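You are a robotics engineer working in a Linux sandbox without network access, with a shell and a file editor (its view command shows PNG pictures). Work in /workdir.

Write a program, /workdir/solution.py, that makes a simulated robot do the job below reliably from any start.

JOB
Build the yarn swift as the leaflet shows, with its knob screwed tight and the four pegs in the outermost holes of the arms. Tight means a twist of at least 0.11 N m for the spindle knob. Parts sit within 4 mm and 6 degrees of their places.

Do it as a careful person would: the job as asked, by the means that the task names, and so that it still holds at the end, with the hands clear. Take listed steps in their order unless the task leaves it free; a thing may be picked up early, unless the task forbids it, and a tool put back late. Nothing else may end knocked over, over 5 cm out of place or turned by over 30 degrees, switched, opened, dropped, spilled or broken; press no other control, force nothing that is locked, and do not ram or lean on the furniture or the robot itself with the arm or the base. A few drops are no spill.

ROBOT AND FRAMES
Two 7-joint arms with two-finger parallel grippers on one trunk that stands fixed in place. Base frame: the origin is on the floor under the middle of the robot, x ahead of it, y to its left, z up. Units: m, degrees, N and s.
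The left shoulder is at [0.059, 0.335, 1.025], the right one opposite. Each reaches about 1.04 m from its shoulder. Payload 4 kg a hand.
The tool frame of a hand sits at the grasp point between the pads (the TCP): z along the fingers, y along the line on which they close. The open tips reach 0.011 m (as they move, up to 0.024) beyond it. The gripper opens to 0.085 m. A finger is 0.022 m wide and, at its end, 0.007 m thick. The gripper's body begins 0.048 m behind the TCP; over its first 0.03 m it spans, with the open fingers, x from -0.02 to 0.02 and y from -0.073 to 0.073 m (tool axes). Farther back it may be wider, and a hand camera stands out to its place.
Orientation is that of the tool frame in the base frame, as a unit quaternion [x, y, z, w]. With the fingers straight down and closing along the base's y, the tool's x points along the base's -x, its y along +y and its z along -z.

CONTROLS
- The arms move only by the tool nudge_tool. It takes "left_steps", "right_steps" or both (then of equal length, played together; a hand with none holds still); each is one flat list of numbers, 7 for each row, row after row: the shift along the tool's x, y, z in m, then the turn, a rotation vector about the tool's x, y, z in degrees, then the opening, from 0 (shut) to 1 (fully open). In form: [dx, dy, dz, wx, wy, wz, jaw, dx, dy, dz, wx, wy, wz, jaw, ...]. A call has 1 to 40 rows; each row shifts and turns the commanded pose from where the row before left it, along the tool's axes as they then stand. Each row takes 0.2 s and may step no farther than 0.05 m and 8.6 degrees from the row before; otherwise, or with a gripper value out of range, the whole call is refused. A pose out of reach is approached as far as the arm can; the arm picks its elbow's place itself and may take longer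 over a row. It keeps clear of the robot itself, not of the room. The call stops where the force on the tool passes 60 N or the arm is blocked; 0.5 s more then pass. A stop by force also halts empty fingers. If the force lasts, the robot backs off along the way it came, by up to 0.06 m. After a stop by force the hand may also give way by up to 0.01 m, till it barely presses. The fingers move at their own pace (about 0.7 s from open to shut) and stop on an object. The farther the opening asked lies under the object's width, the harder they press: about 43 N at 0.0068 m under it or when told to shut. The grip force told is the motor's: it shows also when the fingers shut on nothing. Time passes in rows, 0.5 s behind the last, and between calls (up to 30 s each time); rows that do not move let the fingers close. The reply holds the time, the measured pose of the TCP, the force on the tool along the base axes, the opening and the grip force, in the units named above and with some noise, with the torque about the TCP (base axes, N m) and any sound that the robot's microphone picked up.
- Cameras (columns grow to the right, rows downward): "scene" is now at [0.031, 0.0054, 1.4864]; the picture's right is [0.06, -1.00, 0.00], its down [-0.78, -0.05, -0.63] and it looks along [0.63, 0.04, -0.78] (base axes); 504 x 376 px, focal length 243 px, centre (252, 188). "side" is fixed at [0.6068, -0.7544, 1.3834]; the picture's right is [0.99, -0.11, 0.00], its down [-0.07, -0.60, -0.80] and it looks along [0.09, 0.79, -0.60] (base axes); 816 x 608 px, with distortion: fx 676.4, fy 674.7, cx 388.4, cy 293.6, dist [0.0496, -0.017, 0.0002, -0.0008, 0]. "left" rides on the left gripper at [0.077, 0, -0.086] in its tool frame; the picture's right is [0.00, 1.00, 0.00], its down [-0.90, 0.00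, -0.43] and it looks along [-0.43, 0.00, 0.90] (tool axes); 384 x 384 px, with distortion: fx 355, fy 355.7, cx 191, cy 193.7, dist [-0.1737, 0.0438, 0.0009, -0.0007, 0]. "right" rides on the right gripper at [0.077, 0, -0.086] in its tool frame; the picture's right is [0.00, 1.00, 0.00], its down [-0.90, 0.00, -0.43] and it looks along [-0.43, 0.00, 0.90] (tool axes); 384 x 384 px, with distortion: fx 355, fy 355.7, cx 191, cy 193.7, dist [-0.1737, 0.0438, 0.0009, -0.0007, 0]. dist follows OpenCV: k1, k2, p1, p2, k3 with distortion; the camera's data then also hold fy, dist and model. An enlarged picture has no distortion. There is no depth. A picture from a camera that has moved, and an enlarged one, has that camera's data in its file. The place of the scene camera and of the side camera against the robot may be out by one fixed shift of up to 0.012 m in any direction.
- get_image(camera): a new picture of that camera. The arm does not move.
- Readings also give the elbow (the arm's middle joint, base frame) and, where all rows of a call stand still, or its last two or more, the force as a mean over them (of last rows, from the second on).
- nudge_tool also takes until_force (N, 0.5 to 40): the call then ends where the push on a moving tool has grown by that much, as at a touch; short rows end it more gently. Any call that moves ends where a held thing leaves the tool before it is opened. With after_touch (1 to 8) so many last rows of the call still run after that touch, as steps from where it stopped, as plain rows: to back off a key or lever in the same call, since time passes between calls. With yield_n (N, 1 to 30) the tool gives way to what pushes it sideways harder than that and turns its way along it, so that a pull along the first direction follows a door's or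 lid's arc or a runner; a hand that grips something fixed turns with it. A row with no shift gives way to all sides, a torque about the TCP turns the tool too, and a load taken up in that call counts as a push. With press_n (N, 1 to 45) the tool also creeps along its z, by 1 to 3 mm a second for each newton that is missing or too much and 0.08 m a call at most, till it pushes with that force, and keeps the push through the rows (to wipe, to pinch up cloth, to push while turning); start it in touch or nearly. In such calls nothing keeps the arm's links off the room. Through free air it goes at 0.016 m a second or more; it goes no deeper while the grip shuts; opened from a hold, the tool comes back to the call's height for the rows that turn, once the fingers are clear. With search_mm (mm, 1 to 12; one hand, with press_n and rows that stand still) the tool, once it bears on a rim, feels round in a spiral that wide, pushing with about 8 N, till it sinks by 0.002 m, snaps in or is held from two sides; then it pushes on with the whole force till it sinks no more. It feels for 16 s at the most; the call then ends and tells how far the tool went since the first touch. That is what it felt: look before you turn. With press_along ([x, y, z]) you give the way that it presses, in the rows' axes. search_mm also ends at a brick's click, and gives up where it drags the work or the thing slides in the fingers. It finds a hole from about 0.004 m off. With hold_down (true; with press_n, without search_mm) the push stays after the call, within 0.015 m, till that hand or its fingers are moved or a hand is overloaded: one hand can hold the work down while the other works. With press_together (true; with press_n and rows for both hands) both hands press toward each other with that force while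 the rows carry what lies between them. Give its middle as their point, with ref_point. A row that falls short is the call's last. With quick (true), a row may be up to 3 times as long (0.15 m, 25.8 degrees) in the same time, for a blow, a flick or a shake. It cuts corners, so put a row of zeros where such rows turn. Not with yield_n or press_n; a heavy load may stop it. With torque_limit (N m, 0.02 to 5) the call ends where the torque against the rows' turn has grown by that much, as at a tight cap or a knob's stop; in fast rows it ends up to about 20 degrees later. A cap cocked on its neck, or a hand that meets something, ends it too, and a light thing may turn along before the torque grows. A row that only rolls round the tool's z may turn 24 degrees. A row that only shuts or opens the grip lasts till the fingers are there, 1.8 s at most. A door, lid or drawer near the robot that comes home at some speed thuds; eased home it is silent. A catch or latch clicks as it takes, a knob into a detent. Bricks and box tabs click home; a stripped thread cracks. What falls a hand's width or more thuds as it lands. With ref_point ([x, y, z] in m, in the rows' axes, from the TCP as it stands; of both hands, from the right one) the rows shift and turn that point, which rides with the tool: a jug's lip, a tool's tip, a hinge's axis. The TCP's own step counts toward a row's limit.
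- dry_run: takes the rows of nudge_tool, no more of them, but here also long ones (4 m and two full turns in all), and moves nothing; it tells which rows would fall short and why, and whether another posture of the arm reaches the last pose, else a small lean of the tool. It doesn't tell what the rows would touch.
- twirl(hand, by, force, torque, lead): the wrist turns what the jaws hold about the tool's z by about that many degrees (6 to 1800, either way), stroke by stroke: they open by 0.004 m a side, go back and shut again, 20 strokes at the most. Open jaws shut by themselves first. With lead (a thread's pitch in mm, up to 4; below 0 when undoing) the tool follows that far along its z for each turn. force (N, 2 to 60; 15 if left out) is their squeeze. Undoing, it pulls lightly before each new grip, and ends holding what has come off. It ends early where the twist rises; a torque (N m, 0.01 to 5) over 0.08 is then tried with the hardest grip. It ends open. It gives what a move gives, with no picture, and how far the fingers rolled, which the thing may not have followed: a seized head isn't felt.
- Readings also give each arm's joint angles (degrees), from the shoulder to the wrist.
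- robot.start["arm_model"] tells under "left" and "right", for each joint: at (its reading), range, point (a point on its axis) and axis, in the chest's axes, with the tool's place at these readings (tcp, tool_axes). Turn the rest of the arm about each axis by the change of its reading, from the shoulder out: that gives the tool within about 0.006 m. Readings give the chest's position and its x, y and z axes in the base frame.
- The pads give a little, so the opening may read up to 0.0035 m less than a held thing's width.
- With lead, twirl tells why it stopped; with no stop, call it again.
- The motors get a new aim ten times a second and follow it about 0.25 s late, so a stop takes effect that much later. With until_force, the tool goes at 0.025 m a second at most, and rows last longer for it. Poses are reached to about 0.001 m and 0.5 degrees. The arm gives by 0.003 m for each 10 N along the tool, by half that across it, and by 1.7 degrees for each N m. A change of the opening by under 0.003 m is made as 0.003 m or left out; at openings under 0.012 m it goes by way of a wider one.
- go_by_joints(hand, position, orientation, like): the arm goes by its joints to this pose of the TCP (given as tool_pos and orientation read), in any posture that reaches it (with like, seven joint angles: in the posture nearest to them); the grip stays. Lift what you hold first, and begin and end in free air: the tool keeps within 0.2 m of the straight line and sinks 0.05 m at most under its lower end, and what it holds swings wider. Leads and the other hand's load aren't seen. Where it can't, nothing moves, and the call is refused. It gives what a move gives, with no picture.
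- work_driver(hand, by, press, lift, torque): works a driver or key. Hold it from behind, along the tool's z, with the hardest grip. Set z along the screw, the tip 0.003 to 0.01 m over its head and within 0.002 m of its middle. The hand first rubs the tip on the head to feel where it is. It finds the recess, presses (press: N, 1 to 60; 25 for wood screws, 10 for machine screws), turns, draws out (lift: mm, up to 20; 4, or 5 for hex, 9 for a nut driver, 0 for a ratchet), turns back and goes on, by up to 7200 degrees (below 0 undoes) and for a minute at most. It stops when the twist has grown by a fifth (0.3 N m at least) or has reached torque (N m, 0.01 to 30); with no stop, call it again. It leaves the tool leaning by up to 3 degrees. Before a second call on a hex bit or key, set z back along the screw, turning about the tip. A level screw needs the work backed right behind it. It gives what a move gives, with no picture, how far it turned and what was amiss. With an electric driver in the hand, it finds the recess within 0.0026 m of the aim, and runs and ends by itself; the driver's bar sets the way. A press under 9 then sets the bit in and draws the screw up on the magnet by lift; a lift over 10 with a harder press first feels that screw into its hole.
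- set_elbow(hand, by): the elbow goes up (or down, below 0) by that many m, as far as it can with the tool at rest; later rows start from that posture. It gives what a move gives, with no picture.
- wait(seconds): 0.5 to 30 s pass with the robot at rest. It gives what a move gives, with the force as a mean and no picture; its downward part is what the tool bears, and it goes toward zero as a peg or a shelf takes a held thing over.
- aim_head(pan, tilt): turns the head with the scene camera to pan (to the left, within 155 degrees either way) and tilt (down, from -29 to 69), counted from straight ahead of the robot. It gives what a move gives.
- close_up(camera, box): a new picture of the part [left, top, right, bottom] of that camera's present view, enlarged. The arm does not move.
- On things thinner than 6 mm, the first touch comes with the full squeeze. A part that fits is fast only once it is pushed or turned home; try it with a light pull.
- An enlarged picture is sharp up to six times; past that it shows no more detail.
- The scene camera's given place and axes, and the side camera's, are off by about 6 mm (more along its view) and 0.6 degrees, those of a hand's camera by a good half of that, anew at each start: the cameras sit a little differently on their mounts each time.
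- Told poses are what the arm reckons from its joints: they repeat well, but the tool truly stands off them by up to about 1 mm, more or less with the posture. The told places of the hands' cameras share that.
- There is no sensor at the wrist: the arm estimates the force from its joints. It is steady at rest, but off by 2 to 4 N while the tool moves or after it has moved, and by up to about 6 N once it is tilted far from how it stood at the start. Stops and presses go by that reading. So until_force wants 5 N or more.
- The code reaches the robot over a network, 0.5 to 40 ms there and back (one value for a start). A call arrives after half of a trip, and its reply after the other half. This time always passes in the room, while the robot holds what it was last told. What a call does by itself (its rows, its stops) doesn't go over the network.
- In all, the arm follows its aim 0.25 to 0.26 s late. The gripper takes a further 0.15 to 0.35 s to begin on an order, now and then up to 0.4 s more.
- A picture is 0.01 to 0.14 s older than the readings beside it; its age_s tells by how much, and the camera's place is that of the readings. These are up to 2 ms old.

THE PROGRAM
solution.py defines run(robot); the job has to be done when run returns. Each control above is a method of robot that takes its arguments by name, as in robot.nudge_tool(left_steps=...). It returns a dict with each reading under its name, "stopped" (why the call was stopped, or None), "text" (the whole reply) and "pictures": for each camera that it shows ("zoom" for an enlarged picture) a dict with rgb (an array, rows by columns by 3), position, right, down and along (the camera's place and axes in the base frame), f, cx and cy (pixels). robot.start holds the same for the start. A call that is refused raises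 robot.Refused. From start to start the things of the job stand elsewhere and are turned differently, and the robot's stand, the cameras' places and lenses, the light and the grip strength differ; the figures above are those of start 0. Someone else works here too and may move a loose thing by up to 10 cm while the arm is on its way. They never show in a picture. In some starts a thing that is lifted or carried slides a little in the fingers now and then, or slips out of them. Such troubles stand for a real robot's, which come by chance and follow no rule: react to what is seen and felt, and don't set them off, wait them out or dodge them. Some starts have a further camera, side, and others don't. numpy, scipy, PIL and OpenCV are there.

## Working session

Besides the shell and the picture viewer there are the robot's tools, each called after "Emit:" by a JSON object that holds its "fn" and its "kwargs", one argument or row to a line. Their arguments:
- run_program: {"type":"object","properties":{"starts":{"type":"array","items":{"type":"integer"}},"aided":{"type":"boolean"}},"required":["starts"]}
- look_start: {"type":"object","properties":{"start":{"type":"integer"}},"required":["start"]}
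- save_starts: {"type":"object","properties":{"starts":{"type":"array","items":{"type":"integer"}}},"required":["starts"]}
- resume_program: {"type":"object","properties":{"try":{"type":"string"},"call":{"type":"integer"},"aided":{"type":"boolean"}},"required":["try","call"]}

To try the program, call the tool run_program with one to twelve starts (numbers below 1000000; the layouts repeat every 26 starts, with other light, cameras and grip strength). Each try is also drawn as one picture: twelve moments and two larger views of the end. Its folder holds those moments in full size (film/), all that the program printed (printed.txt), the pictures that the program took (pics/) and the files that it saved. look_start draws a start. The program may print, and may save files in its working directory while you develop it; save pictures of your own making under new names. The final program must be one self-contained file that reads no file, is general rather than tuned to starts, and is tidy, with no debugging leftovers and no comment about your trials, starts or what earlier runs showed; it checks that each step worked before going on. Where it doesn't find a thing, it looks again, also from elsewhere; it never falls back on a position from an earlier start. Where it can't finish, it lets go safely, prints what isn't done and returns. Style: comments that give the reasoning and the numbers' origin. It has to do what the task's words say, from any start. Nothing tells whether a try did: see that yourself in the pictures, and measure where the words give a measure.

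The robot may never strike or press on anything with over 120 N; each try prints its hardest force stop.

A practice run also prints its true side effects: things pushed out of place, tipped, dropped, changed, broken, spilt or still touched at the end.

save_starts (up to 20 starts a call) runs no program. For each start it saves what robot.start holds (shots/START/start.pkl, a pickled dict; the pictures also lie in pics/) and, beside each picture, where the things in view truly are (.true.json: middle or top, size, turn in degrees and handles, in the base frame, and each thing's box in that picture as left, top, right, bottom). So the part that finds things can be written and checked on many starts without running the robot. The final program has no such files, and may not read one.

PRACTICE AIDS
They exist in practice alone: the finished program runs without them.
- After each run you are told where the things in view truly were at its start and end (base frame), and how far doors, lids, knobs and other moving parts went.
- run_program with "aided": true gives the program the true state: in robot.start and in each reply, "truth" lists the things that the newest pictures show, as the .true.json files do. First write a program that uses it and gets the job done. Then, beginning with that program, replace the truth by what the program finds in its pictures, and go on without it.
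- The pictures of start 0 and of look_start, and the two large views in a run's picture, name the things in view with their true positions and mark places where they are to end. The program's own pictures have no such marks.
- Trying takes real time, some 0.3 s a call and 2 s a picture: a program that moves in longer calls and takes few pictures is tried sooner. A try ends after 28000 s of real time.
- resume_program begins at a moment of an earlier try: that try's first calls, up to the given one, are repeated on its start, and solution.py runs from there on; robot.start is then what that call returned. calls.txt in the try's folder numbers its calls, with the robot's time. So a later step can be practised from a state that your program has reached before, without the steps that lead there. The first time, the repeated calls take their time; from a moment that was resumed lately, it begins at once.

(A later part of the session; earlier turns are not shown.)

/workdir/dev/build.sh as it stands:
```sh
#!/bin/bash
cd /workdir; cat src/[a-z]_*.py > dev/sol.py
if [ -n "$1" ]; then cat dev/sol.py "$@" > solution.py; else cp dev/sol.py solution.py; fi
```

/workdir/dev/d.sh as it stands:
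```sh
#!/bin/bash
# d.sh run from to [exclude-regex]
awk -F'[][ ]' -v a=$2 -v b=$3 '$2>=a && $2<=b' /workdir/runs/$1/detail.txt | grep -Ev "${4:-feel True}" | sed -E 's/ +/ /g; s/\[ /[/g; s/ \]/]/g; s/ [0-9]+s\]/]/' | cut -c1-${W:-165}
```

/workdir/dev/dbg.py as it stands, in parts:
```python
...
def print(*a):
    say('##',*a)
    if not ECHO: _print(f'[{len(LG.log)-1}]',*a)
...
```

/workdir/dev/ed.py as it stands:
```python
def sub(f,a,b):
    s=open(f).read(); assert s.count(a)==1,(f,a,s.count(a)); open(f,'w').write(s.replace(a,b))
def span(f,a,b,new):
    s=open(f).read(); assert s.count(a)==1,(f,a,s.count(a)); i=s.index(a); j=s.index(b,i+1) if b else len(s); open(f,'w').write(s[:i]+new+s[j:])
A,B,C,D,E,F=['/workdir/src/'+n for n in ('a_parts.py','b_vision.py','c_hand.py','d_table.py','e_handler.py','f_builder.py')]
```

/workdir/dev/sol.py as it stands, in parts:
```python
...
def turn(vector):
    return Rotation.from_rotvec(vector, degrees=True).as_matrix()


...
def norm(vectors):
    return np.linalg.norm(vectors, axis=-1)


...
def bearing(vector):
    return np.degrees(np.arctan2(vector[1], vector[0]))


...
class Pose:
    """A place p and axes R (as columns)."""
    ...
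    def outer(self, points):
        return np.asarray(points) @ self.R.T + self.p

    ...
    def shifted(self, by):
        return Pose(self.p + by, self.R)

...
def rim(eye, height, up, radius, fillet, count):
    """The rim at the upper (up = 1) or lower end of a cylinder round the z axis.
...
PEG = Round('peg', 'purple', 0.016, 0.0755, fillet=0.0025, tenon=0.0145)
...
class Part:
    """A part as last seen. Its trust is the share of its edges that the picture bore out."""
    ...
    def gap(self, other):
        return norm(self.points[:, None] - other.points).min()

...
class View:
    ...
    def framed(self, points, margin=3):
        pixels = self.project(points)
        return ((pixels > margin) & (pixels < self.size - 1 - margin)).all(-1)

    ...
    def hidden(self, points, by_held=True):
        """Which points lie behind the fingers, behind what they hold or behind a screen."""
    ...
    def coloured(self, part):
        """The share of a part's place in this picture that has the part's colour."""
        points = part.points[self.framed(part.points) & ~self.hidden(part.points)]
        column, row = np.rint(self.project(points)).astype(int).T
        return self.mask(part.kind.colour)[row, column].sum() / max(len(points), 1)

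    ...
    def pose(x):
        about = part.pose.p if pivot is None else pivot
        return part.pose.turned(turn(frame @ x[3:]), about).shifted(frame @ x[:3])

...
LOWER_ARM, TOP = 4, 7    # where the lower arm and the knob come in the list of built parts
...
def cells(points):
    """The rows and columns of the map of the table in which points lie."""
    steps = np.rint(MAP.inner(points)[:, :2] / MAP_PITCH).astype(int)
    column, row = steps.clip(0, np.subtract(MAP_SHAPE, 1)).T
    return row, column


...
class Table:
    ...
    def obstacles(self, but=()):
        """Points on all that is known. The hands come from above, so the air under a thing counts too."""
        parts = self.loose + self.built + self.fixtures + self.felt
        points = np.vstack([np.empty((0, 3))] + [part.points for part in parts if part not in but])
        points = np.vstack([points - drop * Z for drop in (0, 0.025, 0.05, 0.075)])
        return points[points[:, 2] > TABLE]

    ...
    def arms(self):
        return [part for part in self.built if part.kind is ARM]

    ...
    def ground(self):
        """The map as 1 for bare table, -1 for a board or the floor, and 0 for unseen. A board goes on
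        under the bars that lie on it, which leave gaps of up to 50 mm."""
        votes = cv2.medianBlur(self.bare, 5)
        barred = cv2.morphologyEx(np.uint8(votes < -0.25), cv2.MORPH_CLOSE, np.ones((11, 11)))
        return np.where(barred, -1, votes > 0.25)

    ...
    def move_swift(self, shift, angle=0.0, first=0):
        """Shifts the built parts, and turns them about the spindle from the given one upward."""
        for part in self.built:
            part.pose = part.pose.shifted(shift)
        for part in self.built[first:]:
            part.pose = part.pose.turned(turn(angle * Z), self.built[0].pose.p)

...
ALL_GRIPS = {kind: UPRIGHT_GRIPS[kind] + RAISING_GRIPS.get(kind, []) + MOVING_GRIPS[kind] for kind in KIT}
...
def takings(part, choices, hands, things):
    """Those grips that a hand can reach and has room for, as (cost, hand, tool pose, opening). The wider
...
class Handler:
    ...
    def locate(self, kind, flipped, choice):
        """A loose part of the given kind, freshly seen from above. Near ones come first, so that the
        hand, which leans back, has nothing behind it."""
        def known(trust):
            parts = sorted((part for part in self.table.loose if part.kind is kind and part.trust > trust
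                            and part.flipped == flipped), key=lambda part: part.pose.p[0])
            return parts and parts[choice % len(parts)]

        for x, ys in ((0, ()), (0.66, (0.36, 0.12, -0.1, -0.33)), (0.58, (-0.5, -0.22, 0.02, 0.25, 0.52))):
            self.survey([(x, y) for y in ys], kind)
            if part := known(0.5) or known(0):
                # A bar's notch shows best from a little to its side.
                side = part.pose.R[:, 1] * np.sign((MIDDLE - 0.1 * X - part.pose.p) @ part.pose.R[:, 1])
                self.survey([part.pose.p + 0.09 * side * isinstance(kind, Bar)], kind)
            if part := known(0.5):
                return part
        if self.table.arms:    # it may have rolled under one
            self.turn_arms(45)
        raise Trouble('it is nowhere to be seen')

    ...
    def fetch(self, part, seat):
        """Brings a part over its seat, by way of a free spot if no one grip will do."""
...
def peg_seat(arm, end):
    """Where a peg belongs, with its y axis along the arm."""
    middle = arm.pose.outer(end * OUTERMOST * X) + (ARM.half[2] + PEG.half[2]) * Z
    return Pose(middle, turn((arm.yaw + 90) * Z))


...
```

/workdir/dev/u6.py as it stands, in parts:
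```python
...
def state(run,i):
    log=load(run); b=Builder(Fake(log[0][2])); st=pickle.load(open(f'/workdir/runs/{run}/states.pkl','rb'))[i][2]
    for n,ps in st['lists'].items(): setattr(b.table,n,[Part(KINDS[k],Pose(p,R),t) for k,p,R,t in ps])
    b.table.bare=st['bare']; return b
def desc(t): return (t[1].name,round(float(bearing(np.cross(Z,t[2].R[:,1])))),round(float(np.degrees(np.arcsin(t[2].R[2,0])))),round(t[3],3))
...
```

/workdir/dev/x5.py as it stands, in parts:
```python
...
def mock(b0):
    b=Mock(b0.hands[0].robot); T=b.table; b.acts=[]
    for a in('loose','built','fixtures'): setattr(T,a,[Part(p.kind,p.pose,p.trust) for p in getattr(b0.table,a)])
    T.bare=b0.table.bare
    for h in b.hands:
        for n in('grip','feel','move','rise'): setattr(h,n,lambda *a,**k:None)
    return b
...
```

```bash
cd /workdir && PYTHONPATH=dev python3 - <<'E'
from ed import *
sub(B,'''        """The share of a part's place in this picture that has the part's colour."""
        points = part.points[self.framed(part.points) & ~self.hidden(part.points)]
''','''        """The share of a part's place in this picture that has its colour, but for 4 mm of blurred rim."""
        points = part.pose.outer(part.kind.body * (1 - 0.004 / part.kind.half).clip(0))
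        points = points[self.framed(points) & ~self.hidden(points)]
''')
sub(E,'''        if self.table.arms:    # it may have rolled under one
''','''        if part := known(0.2):    # it has shown from elsewhere, if not from right above
            return part
        if self.table.arms:    # it may have rolled under one
''')
E
dev/build.sh; dev/d.sh 044_start44 1351 1503 | head -70; python3 dev/show.py 044_start44 1447:1458
```

```text
[1353] inspect peg [740.4 -143.2 855.5] tilt 0.1 q 0.99 | err [-0.6 -0.2 0.2] tilt 0
[1353] == confirm peg True
[1353] >>>> step 17 peg resume at 1351
[1355] plan peg [528.9 84.4 855.8] tilt 0.0 q 1.00 | err [-2.1 -0.6 0.5] tilt 0 ('left', 0, 22, np.float64(0.036), '->', -45, 22)
[1364] plan peg [529.6 85.2 853.9] tilt 0.0 q 0.99 | err [-1.4 0.2 -1.4] tilt 0 ('left', 0, 22, np.float64(0.036), '->', -45, 22)
[1373] turned arms 90.6
[1381] swift spindle foot [634.5 -29. 752.] tilt 0.0 q 1.00 yaw 88.5 | err [-0.5 -0. -0.] tilt 0 yaw -91.0 arm [634.5 -29. 809.] tilt 0.0 q 1.00 yaw -138.4 | err [-0
[1387] stock peg781,-136/90
[1387] ## fetch peg [780.7 -135.9 748.1] tilt 90.0 q 0.97 | err [-2.3 8.1 -7.1] tilt 90 yaw 103
[1387] plan peg [780.7 -135.9 748.1] tilt 90.0 q 0.97 | err [-2.3 8.1 -7.1] tilt 90 None
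[1391] plan peg [518.5 -131.8 855.8] tilt 0.0 q 1.00 | err [-3.5 3.2 0.5] tilt 0 ('left', 0, 22, np.float64(0.036), '->', -75, 22)
[1400] plan peg [521. -135.5 854.9] tilt 0.0 q 0.99 | err [-1. -0.5 -0.4] tilt 0 ('left', 0, 22, np.float64(0.036), '->', -75, 22)
[1408] turned arms -32.7
[1408] ## peg: the fingers had no room to grip it
[1415] stock peg782,-137/90
[1420] swift spindle foot [634.5 -29. 752.] tilt 0.0 q 1.00 yaw 88.5 | err [-0.5 -0. -0.] tilt 0 yaw -91.0 arm [634.5 -29. 809.] tilt 0.0 q 1.00 yaw -168.2 | err [0.
[1427] inspect peg [481.5 -57.8 855.4] tilt 0.1 q 0.92 | err [-0.5 0.2 0.2] tilt 0
[1427] == confirm peg True
[1437] inspect peg [601.2 122.9 853.2] tilt 0.4 q 0.86 | err [-0.8 -0.1 -1.] tilt 0
[1437] == confirm peg True
[1447] inspect peg [786.2 0.8 855.7] tilt 0.1 q 0.96 | err [-0.8 -0.2 0.5] tilt 0
[1447] == confirm peg True
[1454] inspect peg [661.9 -183. 856.] tilt 2.7 q 0.00 | err [-121.1 -39. 100.7] tilt 90
[1454] == confirm peg False
[1458] stock peg781,-136/90
[1458] ## fetch peg [780.7 -136.1 748.] tilt 90.0 q 0.99 | err [-2.3 7.9 -7.2] tilt 90 yaw 103
[1458] plan peg [780.7 -136.1 748.] tilt 90.0 q 0.99 | err [-2.3 7.9 -7.2] tilt 90 None
[1458] neighbour False
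[1458] push False peg [780.7 -136.1 748.] tilt 90.0 q 0.99 | err [-2.3 7.9 -7.2] tilt 90
[1458] ## peg: the fingers had no room to grip it
[1463] swift spindle foot [634.5 -29. 752.] tilt 0.0 q 1.00 yaw 88.5 | err [-0.5 -0. -0.] tilt 0 yaw -91.0 arm [634.5 -29. 809.] tilt 0.0 q 1.00 yaw -168.1 | err [0.
[1472] inspect peg [481.7 -57.8 855.1] tilt 0.0 q 1.00 | err [-0.3 0.2 -0.2] tilt 0
[1472] == confirm peg True
[1482] inspect peg [601.3 122.6 853.9] tilt 0.4 q 0.93 | err [-0.7 -0.4 -0.4] tilt 0
[1482] == confirm peg True
[1492] inspect peg [786.2 0.8 855.5] tilt 0.1 q 0.98 | err [-0.8 -0.2 0.2] tilt 0
[1492] == confirm peg True
[1499] inspect peg [661.9 -181.9 857.4] tilt 2.8 q 0.00 | err [-121.1 -37.9 102.2] tilt 90
[1499] == confirm peg False
[1503] stock peg781,-136/90
[1503] ## fetch peg [780.7 -136.1 748.] tilt 90.0 q 0.99 | err [-2.3 7.9 -7.3] tilt 90 yaw 103
[1503] plan peg [780.7 -136.1 748.] tilt 90.0 q 0.99 | err [-2.3 7.9 -7.3] tilt 90 None
[1503] neighbour False
[1503] push False peg [780.7 -136.1 748.] tilt 90.0 q 0.99 | err [-2.3 7.9 -7.3] tilt 90
[1503] ## peg: the fingers had no room to grip it
```

View /workdir/pics/m.png

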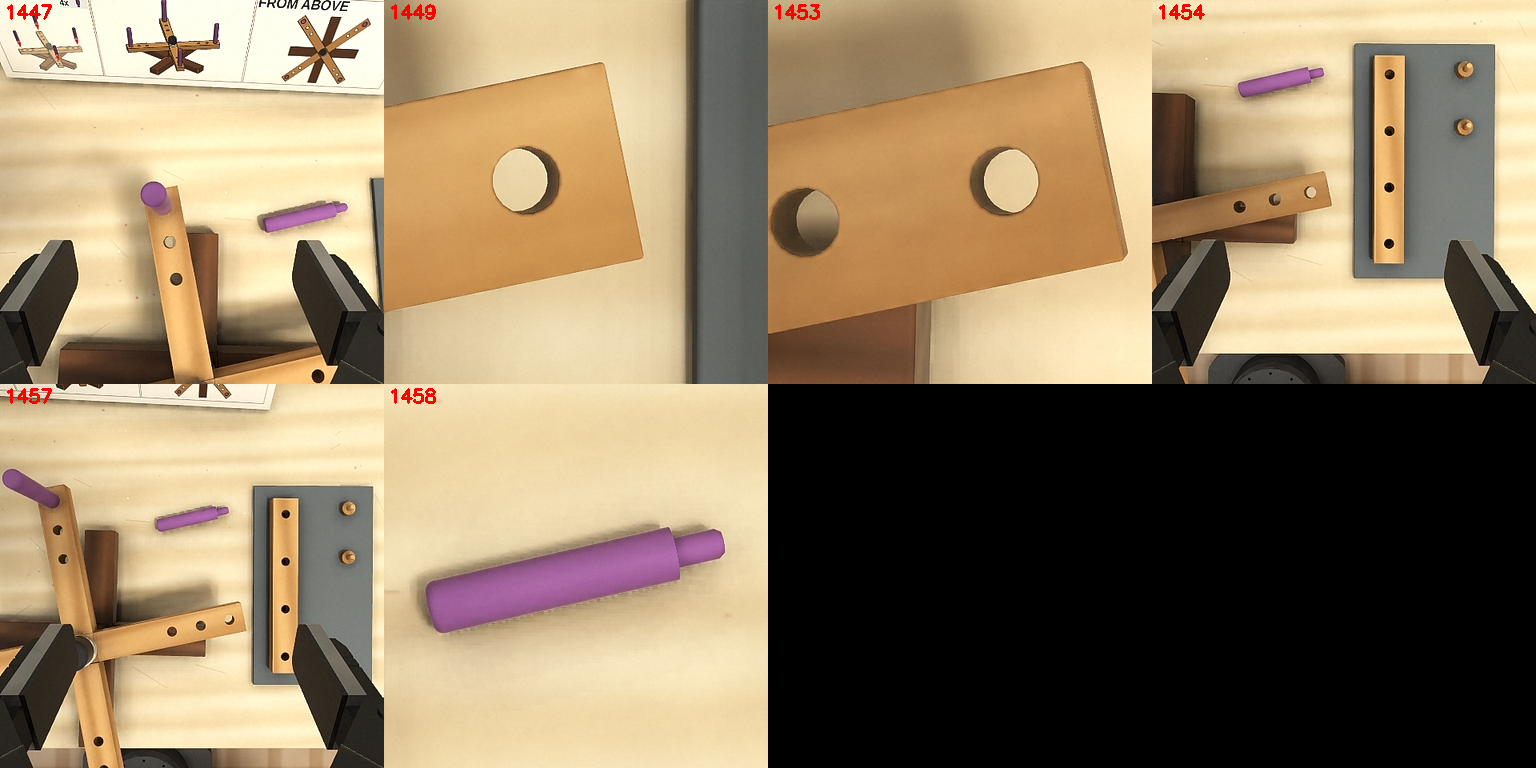

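```bash
cd /workdir/dev && cat x5.py; cat > y4.py <<'E'
from u6 import *
b=state('044_start44',17); T=b.table
T.loose=[Part(PEG,Pose([.7807,-.1361,.748],turn(103*Z)@turn(90*Y)))]; p=T.loose[0]
print([(q.kind.name,q.pose.p) for q in T.pegs],T.arms[0].yaw)
print('free',[desc(t) for t in takings(p,ALL_GRIPS[PEG],b.hands,np.array([[0,0,0.]]))])
for a in range(0,360,15):
    t=time.process_time()
    print(a,round(T.arms[0].yaw),[desc(t) for t in takings(p,ALL_GRIPS[PEG],b.hands,T.obstacles([p]))],round(time.process_time()-t,2)); T.move_swift(0*Z,15,LOWER_ARM)
E
python3 y4.py
```

```text
# kinematic Monte Carlo: one loose part is shifted by up to 10 cm; can every part still be fetched?
from u6 import *
from w5 import full
import sys, copy
class Mock(Builder):
    def travel(s,h,g,goes=0): pass
    def make_way(s,h=None): pass
    def descend(s,h,t): s.acts.append('push')
    def pick(s,part,seat,choices):
        th=s.table.obstacles([part]); pl=s.plan(part,seat,takings(part,choices,s.hands,th),th)
        if not pl: return None
        s.table.loose.remove(part); s._p=part; return pl[0]
    def put_down(s,h,seat):
        p=Part(s._p.kind,seat); s.table.loose.append(p); s.acts.append('aside '+p.kind.name[:3]+('v' if p.flipped else '')); return p
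    def slide_swift(s,sh): s.table.move_swift(sh); s.acts.append('slide')
    def turn_arms(s,a): s.table.move_swift(0*Z,a,LOWER_ARM); s.acts.append('turn')
def mock(b0):
    b=Mock(b0.hands[0].robot); T=b.table; b.acts=[]
    for a in('loose','built','fixtures'): setattr(T,a,[Part(p.kind,p.pose,p.trust) for p in getattr(b0.table,a)])
    T.bare=b0.table.bare
    for h in b.hands:
        for n in('grip','feel','move','rise'): setattr(h,n,lambda *a,**k:None)
    return b
if __name__=='__main__':
  g=np.random.default_rng(int(sys.argv[1])); steps=[int(x) for x in sys.argv[2].split(',')]; N=int(sys.argv[3])
  for run in ('033_start4','033_start12','033_start23','033_start10','033_start16','033_start19'):
   for i in steps:
    kind,flipped,angle,h=STACK[i-2]; b0=full(run,i)
    for n in range(N):
        b=mock(b0); T=b.table
        mine=lambda:sorted((p for p in T.loose if p.kind is kind and p.flipped==flipped),key=lambda p:p.pose.p[0])[0]
        for _ in range(3000):
            cand=[p for p in T.loose if p.kind not in(PEG,WASHER) and norm(p.pose.p-mine().pose.p)<.25]
            if not cand: continue
            m=cand[g.integers(len(cand))]; sh=g.uniform(.02,.1)*heading(g.uniform(0,360)); q=Part(m.kind,m.pose.shifted(sh))
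            if q.pose.p[0]<.53 or q.points[:,0].max()>.93: continue
            d=min(q.gap(o) for o in T.loose+T.built+T.fixtures if o is not m and norm(o.pose.p-q.pose.p)<.4)
            dm=d if m is mine() else q.gap(mine())
            if d>.006 and dm<.018: break
        else: continue
        m.pose=q.pose; t=time.process_time(); ok=False
        for att in range(11):
            foot=T.built[0]; seat=Pose(foot.pose.p+h*Z,turn((T.built[-1].yaw+90 if flipped else foot.yaw+angle)*Z)@turn(180*flipped*X))
            try: b.fetch(mine(),seat); ok=True; break
            except Trouble as e: pass
        print(run,kind.name,'v'*flipped,'moved',m.kind.name,'v'*int(m.flipped),(sh*1000).round()[:2],'gap %.0f'%(dm*1000),'OK' if ok else 'FAIL',att,b.acts,'%.0fs'%(time.process_time()-t),flush=True)
[('peg', array([0.53, 0.08, 0.86])), ('peg', array([0.75, 0.08, 0.86])), ('peg', array([ 0.74, -0.14,  0.86]))] 132.90205690606004
free [('left', -77, 50, np.float64(0.036)), ('left', -77, 50, np.float64(0.036))]
0 133 [] 0.05
15 148 [] 0.05
30 163 [] 0.05
45 178 [] 0.05
60 -167 [] 0.05
75 -152 [] 0.05
90 -137 [] 0.05
105 -122 [] 0.04
120 -107 [] 0.04
135 -92 [] 0.04
150 -77 [] 0.04
165 -62 [] 0.05
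180 -47 [] 0.05
195 -32 [] 0.05
210 -17 [] 0.05
225 -2 [] 0.05
240 13 [] 0.04
255 28 [] 0.05
270 43 [] 0.05
285 58 [] 0.05
300 73 [] 0.05
315 88 [] 0.05
330 103 [] 0.05
345 118 [] 0.05
```

```bash
cd /workdir/dev && cat x6.py; cat > y5.py <<'E'
# a peg lies anywhere on the table, three are built in
from x5 import *
g=np.random.default_rng(int(sys.argv[1])); b0=state('044_start44',17); N=int(sys.argv[2]); print([h.upper+h.lower for h in b0.hands],b0.hands[0].wrist)
for n in range(N):
    b=mock(b0); T=b.table; T.loose=[]
    while True:
        p=Part(PEG,Pose([g.uniform(.53,.89),g.uniform(-.55,.3),.748],turn(g.uniform(0,360)*Z)@turn(90*Y)))
        if (T.ground()[cells(p.points)]<0).mean()>.5: p.pose=p.pose.shifted(.006*Z)
        if min(p.gap(o) for o in T.feet+T.fixtures)>.004 and p.points[:,0].max()<.92: break
    T.loose=[p]; p0=p.pose; t=time.process_time(); ok=False
    hole=[h for h in itertools.product(T.arms,(1,-1)) if all(norm(q.pose.p-peg_seat(*h).p)>.02 for q in T.pegs)][0]
    for att in range(8):
        try: b.fetch(T.loose[0],peg_seat(*hole)); ok=True; break
        except Trouble as e: pass
    print((p0.p*1000).round()[:2],round(bearing(p0.R[:,2])),'OK' if ok else 'FAIL',att,b.acts,'%.0fs'%(time.process_time()-t),flush=True)
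E
(timeout 560 python3 y5.py 1 60 > /tmp/a.txt & timeout 560 python3 y5.py 2 60 > /tmp/b.txt; wait); cat /tmp/a.txt /tmp/b.txt | grep -c OK; cat /tmp/a.txt /tmp/b.txt | grep -v OK
```

```text
from x5 import *
for run in ('033_start12','033_start4','033_start23','033_start16','033_start10'):
  b0=full(run,5)
  for dx in (-.02,-.005,.005,.015,.03):
    b=mock(b0); T=b.table; u=[p for p in T.loose if p.kind is ARM and not p.flipped][0]; v=[p for p in T.loose if p.kind is ARM and p.flipped][0]
    u.pose=u.pose.shifted([dx,0,0])
    while u.gap(v)>.008: u.pose=u.pose.shifted(.001*Y)
    seat=Pose(T.built[0].pose.p+.057*Z,turn((T.built[0].yaw+45)*Z)); ok=False
    mine=lambda:[p for p in T.loose if p.kind is ARM and not p.flipped][0]
    for att in range(4):
        try: b.fetch(mine(),seat); ok=True; break
        except Trouble as e: pass
    print(run,dx,ok,att,b.acts,[(p.pose.p*1000).round()[:2].tolist() for p in T.loose if p.kind is ARM],flush=True)
    if not ok:
        u=mine(); v=[p for p in T.loose if p.kind is ARM and p.flipped][0]
        for p in (u,v): print('   ',np.array(T.ways_out(p)).round(3).tolist(),[desc(t) for t in takings(p,ALL_GRIPS[ARM],b.hands,T.obstacles([p]))])
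97
[np.float64(0.735173418983627), np.float64(0.7351815364657074)] [-0.   -0.   -0.31]
[828. 203.] -122 FAIL 7 [] 1s
[791.   6.] 155 FAIL 7 ['turn', 'slide', 'slide'] 4s
[842. -13.] -68 FAIL 7 [] 1s
[ 889. -343.] 92 FAIL 7 [] 0s
[880. 108.] -75 FAIL 7 [] 0s
[ 807. -103.] 54 FAIL 7 ['turn'] 1s
[ 877. -209.] 106 FAIL 7 [] 0s
[ 835. -444.] -96 FAIL 7 [] 0s
[ 890. -327.] -54 FAIL 7 [] 0s
[840.  73.] -143 FAIL 7 ['turn'] 2s
[873. 127.] -118 FAIL 7 [] 0s
[np.float64(0.735173418983627), np.float64(0.7351815364657074)] [-0.   -0.   -0.31]
[836.  -2.] 146 FAIL 7 ['turn'] 1s
[ 883. -171.] 115 FAIL 7 [] 0s
[ 876. -499.] 75 FAIL 7 [] 0s
[855. 187.] -74 FAIL 7 [] 0s
[827. -85.] -75 FAIL 7 ['turn'] 1s
[779. 208.] 87 FAIL 7 [] 0s
[876.  54.] -94 FAIL 7 [] 0s
[ 880. -322.] 93 FAIL 7 [] 0s
[ 877. -538.] -76 FAIL 7 [] 0s
[ 798. -514.] -108 FAIL 7 [] 0s
[818. -27.] 102 FAIL 7 ['slide'] 1s
[851. 263.] 61 FAIL 7 [] 0s
```

```bash
cd /workdir && grep -E "##|>>>>|SOUND|stop:" runs/044_start39/detail.txt | cut -c1-150 | tail -90 | head -75
```

```text
[0 0s] >>>> step 0 first look resume at 0
[42 58s] >>>> step 1 spindle foot resume at 41
[80 109s] >>>> step 2 cross foot resume at 78
[120 159s]    stop: stopped in row 5 (left hand): the force on the tool changed by as much
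[137 190s] >>>> step 3 spacer resume at 135
[159 217s] ## DROPPED at [ 0.55 -0.27  0.82]
[160 219s] ## spacer: it slipped out of the fingers
[230 314s] >>>> step 4 washer resume at 228
[274 368s] >>>> step 5 arm resume at 272
[291 390s] ## arm: it is no longer where it was
[365 485s] >>>> step 6 arm resume at 363
[416 555s] >>>> step 7 washer resume at 414
[459 607s] ## washer: it is not on its seat
[473 623s] >>>> step 8 knob resume at 471
[516 676s] >>>> step 9 tightening resume at 514
[535 881s]    stop: the twist at the wrist rose to the torque asked for
[544 891s] >>>> step 10 last look resume at 542
[547 895s] >>>> step 11 peg resume at 546
[574 924s] ## DROPPED at [ 0.69 -0.21  0.87]
[575 926s] ## peg: it slipped out of the fingers
[650 1002s] >>>> step 12 peg resume at 648
[726 1094s] >>>> step 13 peg resume at 724
[764 1151s] ##   fetch peg [ 761.5 -189.9  748.6] tilt 90.0 q 0.95 | err [ 5.5  0.1 -6.7] tilt 90 yaw 7
[785 1185s] ## peg: the fingers had no room to grip it
[831 1246s] ##   fetch peg [ 761.6 -189.7  749. ] tilt 90.0 q 0.95 | err [ 5.6  0.3 -6.2] tilt 90 yaw 7
[866 1272s] ## DROPPED at [ 0.7  -0.24  0.81]
[867 1273s] ## peg: it slipped out of the fingers
[942 1365s] ## peg: the arm is not where it was
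[1023 1462s] ## peg: the arm is not where it was
[1076 1526s] ##   fetch peg [ 704.7 -213.4  748. ] tilt 90.0 q 0.93 | err [ 5.7 -2.4 -7.2] tilt 90 yaw -13
[1148 1589s]    stop: stopped in row 8 (right hand): the force on the tool changed by as muc
[1158 1601s] ## peg: it is no longer where it was
[1198 1656s] ##   fetch peg [ 508.5 -447.3  749.5] tilt 90.0 q 0.89 | err [-7.5 -5.3 -5.7] tilt 90 yaw -138
[1244 1697s] ## peg: it is no longer where it was
[1314 1782s] ## peg: the arm is not where it was
[1394 1877s] ## peg: the arm is not where it was
[1445 1944s] ##   fetch peg [ 643.6 -609.   748.7] tilt 90.0 q 0.95 | err [-6.4 -6.  -6.5] tilt 90 yaw -127
[1497 1985s] ## peg: it is no longer where it was
[1537 2042s] ##   fetch peg [ 559.  -490.7  748.7] tilt 90.0 q 0.95 | err [-6.  -6.7 -6.5] tilt 90 yaw -120
[1583 2083s] ## peg: it is no longer where it was
[1653 2170s] ## peg: the arm is not where it was
[1733 2265s] ## peg: the arm is not where it was
[1733 2265s] ## Gave up at: peg. Not built in: 2 x peg.
```

```bash
cd /workdir && dev/d.sh 044_start39 866 1250 "inspect|confirm peg True|hold peg" | head -90; python3 dev/show.py 044_start39 928:942
```

```text
[866] ## DROPPED at [0.7 -0.24 0.81]
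[867] ## peg: it slipped out of the fingers
[873] stock peg784,-305 peg704,-213/90(0.72)
[876] swift spindle foot [632.6 -30. 752.] tilt 0.0 q 1.00 yaw 89.6 | err [-1.4 -1. -0.] tilt 0 yaw -90.0 arm [632.6 -30. 809.] tilt 0.0 q 1.00 yaw -5.7 | err [-0.4 
[905] == confirm peg False
[910] stock peg785,-305 peg705,-213/90
[911] plan peg [784.6 -305.1 798.8] tilt 0.0 q 1.00 | err [-1.4 -0.1 -0.4] tilt 0 ('right', 0, 28, np.float64(0.036), '->', 30, 28)
[920] plan peg [784.3 -305. 796.3] tilt 0.0 q 0.71 | err [-1.7 0. -2.9] tilt 0 ('right', 0, 28, np.float64(0.036), '->', 30, 28)
[923] feel True [0.6 0.2 0.] F [-0.7, -0.9, -0.1]
[937] target arm [632.2 -29.2 809.1] tilt 0.0 q 0.93 yaw -4.6 | err [-0.8 -0.2 0.1] tilt 0 yaw 175.0
[940] lined: true peg - hole [-0.41 1.51 4.] tilt 1 | mouth err [-0.69 0.81 0.19]
[941] rocked 0.0 mm q 0.00
[942] rocked 0.0 mm q 0.00
[942] ## peg: the arm is not where it was
[947] feel True [0.5 -0.4 0.8] F [-0.3, -0.9, 2.3]
[948] release at [0.751, -0.155, 0.785] 0
[950] put down peg [750.1 -155.3 791.8] tilt 0.0 q 1.00 | err [-0.9 -0.3 -0.4] tilt 0
[956] stock peg751,-158 peg706,-210/90(0.64)
[961] swift spindle foot [632.6 -30. 752.] tilt 0.0 q 1.00 yaw 89.6 | err [-1.4 -1. -0.] tilt 0 yaw -90.0 arm [632.6 -30. 809.] tilt 0.0 q 1.00 yaw -5.8 | err [-0.4 
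[988] == confirm peg False
[993] stock peg750,-156 peg704,-213/90
[994] plan peg [750. -155.7 787.6] tilt 0.0 q 0.96 | err [-1. -0.7 -4.7] tilt 0 ('right', 0, 28, np.float64(0.036), '->', 30, 28)
[1003] plan peg [750. -155.6 791.7] tilt 0.0 q 0.60 | err [-1. -0.6 -0.5] tilt 0 ('right', 0, 28, np.float64(0.036), '->', 30, 28)
[1006] feel True [0. 0.1 -0.1] F [0.8, -0.3, 0.3]
[1018] target arm [632.1 -29.5 808.5] tilt 0.2 q 0.93 yaw -4.6 | err [-0.9 -0.5 -0.5] tilt 0 yaw 175.0
[1021] lined: true peg - hole [-0.41 1.51 4.] tilt 0 | mouth err [-0.81 0.7 0.02]
[1022] rocked 0.0 mm q 0.00
[1023] rocked 0.0 mm q 0.00
[1023] ## peg: the arm is not where it was
[1028] feel True [0.1 0.1 0.8] F [-0.2, -1.1, 1.2]
[1029] release at [0.751, -0.155, 0.785] 1
[1031] put down peg [750.1 -155. 792.1] tilt 0.0 q 1.00 | err [-0.9 0. -0.2] tilt 1
[1037] stock peg751,-157 peg705,-215/90
[1042] swift spindle foot [632.6 -30. 752.] tilt 0.0 q 1.00 yaw 89.6 | err [-1.4 -1. -0.] tilt 0 yaw -90.0 arm [632.6 -30. 809.] tilt 0.0 q 1.00 yaw -5.8 | err [-0.4
[1069] == confirm peg False
[1076] stock peg751,-155 peg705,-213/90
[1076] ## fetch peg [704.7 -213.4 748.] tilt 90.0 q 0.93 | err [5.7 -2.4 -7.2] tilt 90 yaw -13
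[1076] plan peg [704.7 -213.4 748.] tilt 90.0 q 0.93 | err [5.7 -2.4 -7.2] tilt 90 None
[1077] plan peg [704.7 -213.4 748.] tilt 90.0 q 0.93 | err [5.7 -2.4 -7.2] tilt 90 ('right', -13, 0, np.float64(0.036), '->', -90, 0)
[1078] plan peg [704.7 -213.4 748.] tilt 90.0 q 0.93 | err [5.7 -2.4 -7.2] tilt 90 ('right', -13, 0, np.float64(0.036), '->', 90, 0)
[1079] plan peg [704.7 -213.4 748.] tilt 90.0 q 0.93 | err [5.7 -2.4 -7.2] tilt 90 ('right', -13, 0, np.float64(0.036), '->', -90, 0)
[1080] plan peg [704.7 -213.4 748.] tilt 90.0 q 0.93 | err [5.7 -2.4 -7.2] tilt 90 ('right', -13, 0, np.float64(0.036), '->', -90, 0)
[1081] plan peg [704.7 -213.4 748.] tilt 90.0 q 0.93 | err [5.7 -2.4 -7.2] tilt 90 ('right', -13, 0, np.float64(0.036), '->', 90, 0)
[1082] plan peg [704.7 -213.4 748.] tilt 90.0 q 0.93 | err [5.7 -2.4 -7.2] tilt 90 ('right', -13, 0, np.float64(0.036), '->', 90, 0)
[1083] plan peg [704.7 -213.4 748.] tilt 90.0 q 0.93 | err [5.7 -2.4 -7.2] tilt 90 ('right', -13, 0, np.float64(0.036), '->', 90, 0)
[1084] plan peg [704.7 -213.4 748.] tilt 90.0 q 0.93 | err [5.7 -2.4 -7.2] tilt 90 ('right', -13, 0, np.float64(0.036), '->', -90, 0)
[1085] plan peg [704.7 -213.4 748.] tilt 90.0 q 0.93 | err [5.7 -2.4 -7.2] tilt 90 ('right', -13, 0, np.float64(0.036), '->', 90, 0)
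[1086] plan peg [704.7 -213.4 748.] tilt 90.0 q 0.93 | err [5.7 -2.4 -7.2] tilt 90 ('right', -13, 0, np.float64(0.036), '->', -90, 0)
[1087] plan peg [704.7 -213.4 748.] tilt 90.0 q 0.93 | err [5.7 -2.4 -7.2] tilt 90 ('right', -13, 0, np.float64(0.036), '->', -90, 0)
[1088] plan peg [704.7 -213.4 748.] tilt 90.0 q 0.93 | err [5.7 -2.4 -7.2] tilt 90 ('right', -13, 0, np.float64(0.036), '->', 90, 0)
[1089] plan peg [704.7 -213.4 748.] tilt 90.0 q 0.93 | err [5.7 -2.4 -7.2] tilt 90 ('right', -13, 0, np.float64(0.036), '->', 90, 0)
[1090] plan peg [704.7 -213.4 748.] tilt 90.0 q 0.93 | err [5.7 -2.4 -7.2] tilt 90 ('right', -13, 0, np.float64(0.036), '->', 90, 0)
[1091] plan peg [704.7 -213.4 748.] tilt 90.0 q 0.93 | err [5.7 -2.4 -7.2] tilt 90 ('right', -13, 0, np.float64(0.036), '->', -90, 0)
[1092] plan peg [704.7 -213.4 748.] tilt 90.0 q 0.93 | err [5.7 -2.4 -7.2] tilt 90 ('right', -13, 0, np.float64(0.036), '->', -90, 0)
[1099] plan peg [704.9 -212.6 746.5] tilt 90.0 q 0.79 | err [5.9 -1.6 -8.8] tilt 90 ('right', -13, 0, np.float64(0.036), '->', -90, 0)
[1102] feel True [-0.1 -0.3 0.] F [-0.2, -0.2, 0.3]
[1110] feel True [0.3 0.4 0.6] F [0.2, 0.3, 0.1]
[1111] release at [0.546, -0.382, 0.748] 90
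[1113] put down peg [545.3 -389.3 747.5] tilt 90.0 q 1.00 | err [-0.7 -7.3 -7.7] tilt 90
[1114] plan peg [545.3 -389.3 747.5] tilt 90.0 q 1.00 | err [-0.7 -7.3 -7.7] tilt 90 ('right', 90, 50, np.float64(0.036), '->', 0, 50)
[1115] plan peg [545.3 -389.3 747.5] tilt 90.0 q 1.00 | err [-0.7 -7.3 -7.7] tilt 90 ('right', 90, 50, np.float64(0.036), '->', 0, 50)
[1116] plan peg [545.3 -389.3 747.5] tilt 90.0 q 1.00 | err [-0.7 -7.3 -7.7] tilt 90 ('right', 90, 50, np.float64(0.036), '->', 90, 50)
[1117] plan peg [545.3 -389.3 747.5] tilt 90.0 q 1.00 | err [-0.7 -7.3 -7.7] tilt 90 ('right', 90, 50, np.float64(0.036), '->', 45, 50)
[1118] plan peg [545.3 -389.3 747.5] tilt 90.0 q 1.00 | err [-0.7 -7.3 -7.7] tilt 90 ('right', 90, 50, np.float64(0.036), '->', 0, 50)
[1119] plan peg [545.3 -389.3 747.5] tilt 90.0 q 1.00 | err [-0.7 -7.3 -7.7] tilt 90 ('right', 90, 50, np.float64(0.036), '->', -90, 50)
[1120] plan peg [545.3 -389.3 747.5] tilt 90.0 q 1.00 | err [-0.7 -7.3 -7.7] tilt 90 ('right', 90, 50, np.float64(0.036), '->', 45, 50)
[1121] plan peg [545.3 -389.3 747.5] tilt 90.0 q 1.00 | err [-0.7 -7.3 -7.7] tilt 90 ('right', 90, 50, np.float64(0.036), '->', -45, 50)
[1122] plan peg [545.3 -389.3 747.5] tilt 90.0 q 1.00 | err [-0.7 -7.3 -7.7] tilt 90 ('right', 90, 50, np.float64(0.036), '->', 90, 50)
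[1123] plan peg [545.3 -389.3 747.5] tilt 90.0 q 1.00 | err [-0.7 -7.3 -7.7] tilt 90 ('right', 90, 50, np.float64(0.036), '->', -45, 50)
[1124] plan peg [545.3 -389.3 747.5] tilt 90.0 q 1.00 | err [-0.7 -7.3 -7.7] tilt 90 ('right', 90, 50, np.float64(0.036), '->', 45, 50)
[1125] plan peg [545.3 -389.3 747.5] tilt 90.0 q 1.00 | err [-0.7 -7.3 -7.7] tilt 90 ('right', 90, 50, np.float64(0.036), '->', 0, 50)
[1126] plan peg [545.3 -389.3 747.5] tilt 90.0 q 1.00 | err [-0.7 -7.3 -7.7] tilt 90 ('right', 90, 50, np.float64(0.036), '->', -90, 50)
[1127] plan peg [545.3 -389.3 747.5] tilt 90.0 q 1.00 | err [-0.7 -7.3 -7.7] tilt 90 ('right', 90, 50, np.float64(0.036), '->', 45, -40)
[1128] plan peg [545. -410. 792.] tilt 0.0 q 1.00 | err [-1. -28. 36.8] tilt 90 ('right', 0, 28, np.float64(0.036), '->', 30, 28)
[1129] plan peg [545.3 -389.3 747.5] tilt 90.0 q 1.00 | err [-0.7 -7.3 -7.7] tilt 90 ('right', 90, 50, np.float64(0.036), '->', 45, -40)
[1136] plan peg [548.9 -389.9 746.] tilt 90.0 q 0.95 | err [-1.1 -7.9 -9.3] tilt 90 ('right', 90, 50, np.float64(0.036), '->', 45, -40)
[1139] feel True [-0.2 0.3 0.2] F [0.7, -0.6, 0.0]
[1148] stop: stopped in row 8 (right hand): the force on the tool changed by as muc
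[1148] feel False [-0.1 -0.2 3.3] F [0.9, -1.0, -1.3]
[1149] release at [0.543, -0.413, 0.785] 9
[1151] put down peg [545.2 -410.5 793.9] tilt 0.0 q 1.00 | err [2.2 2.5 1.7] tilt 9
[1152] plan peg [545.2 -410.5 793.9] tilt 0.0 q 1.00 | err [2.2 2.5 1.7] tilt 9 ('right', 0, 28, np.float64(0.036), '->', 30, 28)
[1158] ## peg: it is no longer where it was
[1162] stock peg751,-155 peg511,-446/90
[1165] swift spindle foot [632.6 -30. 752.] tilt 0.0 q 1.00 yaw 89.6 | err [-1.4 -1. -0.] tilt 0 yaw -90.0 arm [632.6 -30. 809.] tilt 0.0 q 1.00 yaw -5.8 | err [-0.4
[1194] == confirm peg False
[1198] stock peg751,-155 peg509,-447/90
[1198] ## fetch peg [508.5 -447.3 749.5] tilt 90.0 q 0.89 | err [-7.5 -5.3 -5.7] tilt 90 yaw -138
[1199] plan peg [508.5 -447.3 749.5] tilt 90.0 q 0.89 | err [-7.5 -5.3 -5.7] tilt 90 ('right', 42, 50, np.float64(0.036), '->', 0, 50)
[1200] plan peg [508.5 -447.3 749.5] tilt 90.0 q 0.89 | err [-7.5 -5.3 -5.7] tilt 90 ('right', 42, 50, np.float64(0.036), '->', 45, 50)
```

View /workdir/pics/m.png

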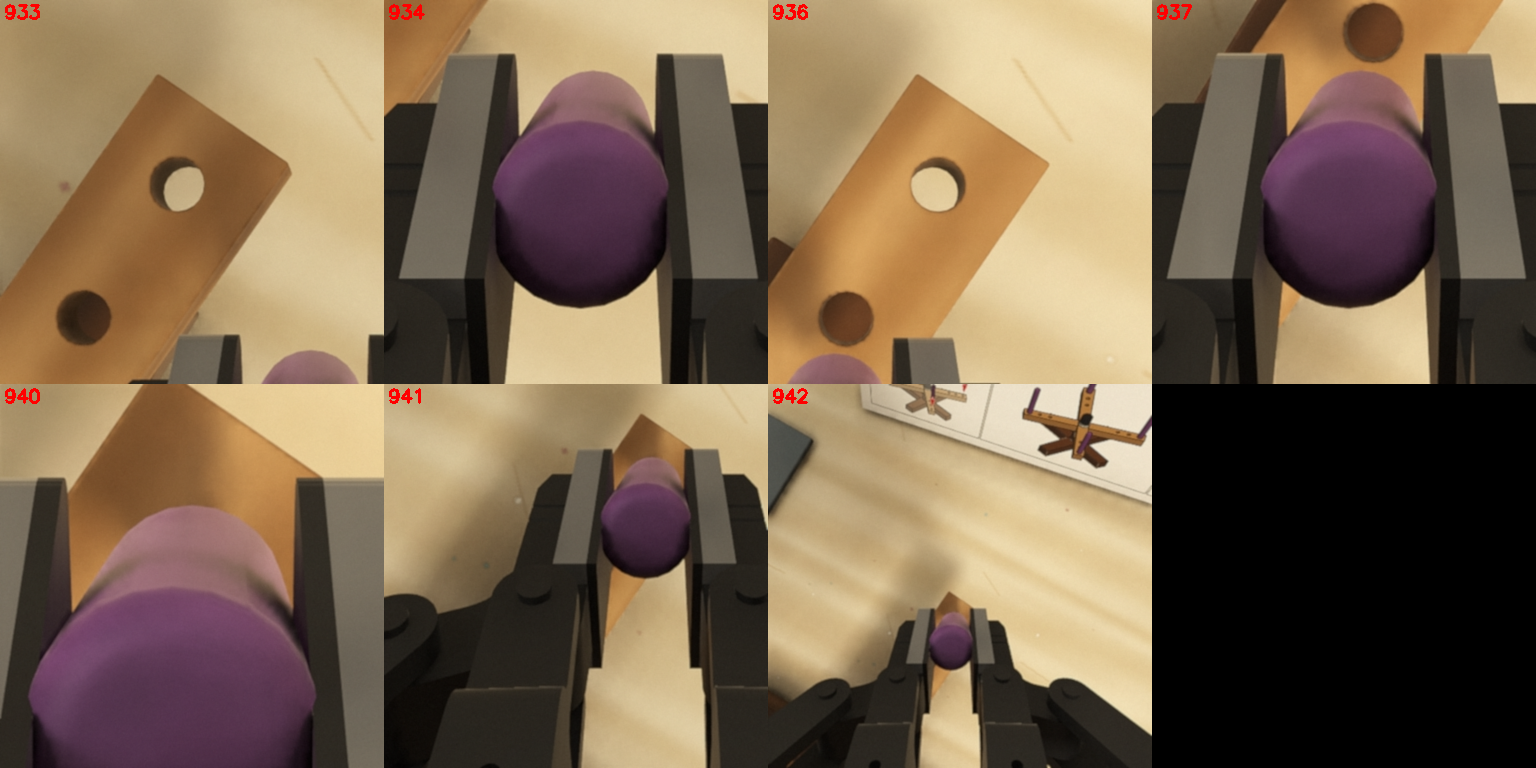

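```bash
cd /workdir && dev/d.sh 044_start39 1136 1158 "zzz"; dev/d.sh 044_start39 1222 1244 "plan";  python3 dev/show.py 044_start39 -l 1139:1158 | cut -c1-150
```

```text
[1136] plan peg [548.9 -389.9 746.] tilt 90.0 q 0.95 | err [-1.1 -7.9 -9.3] tilt 90 ('right', 90, 50, np.float64(0.036), '->', 45, -40)
[1139] feel True [-0.2 0.3 0.2] F [0.7, -0.6, 0.0]
[1143] hold peg [548.8 -390.2 785.7] tilt 89.3 q 0.94 | err [-1.2 -7.2 -9.5] tilt 90 in hand [1.59 -0.09 28.9]
[1146] hold peg [551.9 -403.1 826.8] tilt 21.4 q 0.81 | err [-0.1 -0.1 2.5] tilt 31 in hand [6.18 -0.35 18.68]
[1148] stop: stopped in row 8 (right hand): the force on the tool changed by as muc
[1148] feel False [-0.1 -0.2 3.3] F [0.9, -1.0, -1.3]
[1149] release at [0.543, -0.413, 0.785] 9
[1151] put down peg [545.2 -410.5 793.9] tilt 0.0 q 1.00 | err [2.2 2.5 1.7] tilt 9
[1152] plan peg [545.2 -410.5 793.9] tilt 0.0 q 1.00 | err [2.2 2.5 1.7] tilt 9 ('right', 0, 28, np.float64(0.036), '->', 30, 28)
[1158] ## peg: it is no longer where it was
[1227] feel True [0. -0.5 0.1] F [0.0, -0.3, -0.1]
[1231] hold peg [509.5 -446.3 787.9] tilt 88.1 q 0.91 | err [-6.5 -4.3 -7.4] tilt 90 in hand [1.06 -0.24 28.21]
[1234] hold peg [553.3 -465.5 825.4] tilt 15.7 q 0.82 | err [-0.7 -0.5 1.2] tilt 24 in hand [3.9 -0.36 22.2]
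[1236] feel True [-0.4 0. 2.1] F [-0.8, -0.6, 2.3]
[1237] release at [0.549, -0.471, 0.785] 8
[1239] put down peg [550. -470.3 793.4] tilt 0.0 q 1.00 | err [1. 0.7 1.1] tilt 8
[1244] ## peg: it is no longer where it was
1139 nudge_tool right 1576.5 [0.5488, -0.4127, 0.7632] 0.0363 [0.7, -0.6, 0.0] {'right_steps': 11, 'until_force': 6}  []
1140 close_up right 0.0 None None None {'box': [49, 95, 319, 365]}  []
1141 nudge_tool right 1577.8 [0.5489, -0.4128, 0.7634] 0.0158 [0.7, -0.3, 0.4] {'right_steps': 1}  []
1142 nudge_tool right 1579.1 [0.5488, -0.4134, 0.8031] 0.0158 [-0.2, 0.2, -2.9] {'right_steps': 4}  []
1143 close_up right 0.0 None None None {'box': [59, 105, 309, 355]}  []
1144 nudge_tool right 1582.9 [0.5575, -0.398, 0.8063] 0.0155 [-0.9, 0.0, 1.8] {'right_steps': 16}  []
1145 nudge_tool right 1585.4 [0.5572, -0.3982, 0.8451] 0.0155 [-0.2, -1.0, -2.1] {'right_steps': 10}  []
1146 close_up right 0.0 None None None {'box': [59, 103, 309, 353]}  []
1147 nudge_tool right 1587.2 [0.555, -0.4011, 0.8211] 0.0155 [0.5, -1.0, -1.3] {'right_steps': 6}  []
1148 nudge_tool right 1589.3 [0.5549, -0.4012, 0.8083] 0.0155 [0.9, -1.0, -1.3] {'right_steps': 8, 'until_force': 6} stopped in row 8 (right hand): th
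1149 close_up right 0.0 None None None {'box': [147, 250, 219, 322]}  []
1150 nudge_tool right 1590.4 [0.5549, -0.4012, 0.8082] 0.0323 [0.8, -1.0, -2.0] {'right_steps': 1}  []
1151 nudge_tool right 1591.9 [0.5549, -0.4012, 0.8577] 0.0323 [0.3, -1.1, -2.2] {'right_steps': 5}  []
1152 dry_run right 0.0 None None None {'right_steps': 5}  []
1153 nudge_tool right 1593.5 [0.5552, -0.4011, 0.8972] 0.0323 [0.9, -0.7, -1.7] {'right_steps': 4}  []
1154 go_by_joints right 1594.2 [0.5552, -0.4011, 0.8969] 0.0323 [1.0, -0.7, -1.8] {'position': [0.555, -0.401, 0.897]}  []
1155 nudge_tool right 1598.7 [0.5391, -0.37, 0.8971] 0.0323 [0.6, -0.1, -0.9] {'right_steps': 20}  []
1156 close_up right 0.0 None None None {'box': [213, 201, 298, 286]}  []
1157 nudge_tool right 1600.8 [0.5388, -0.41, 0.8774] 0.0323 [0.8, -0.7, -1.1] {'right_steps': 8}  []
1158 close_up right 0.0 None None None {'box': [144, 205, 228, 289]}  []
```

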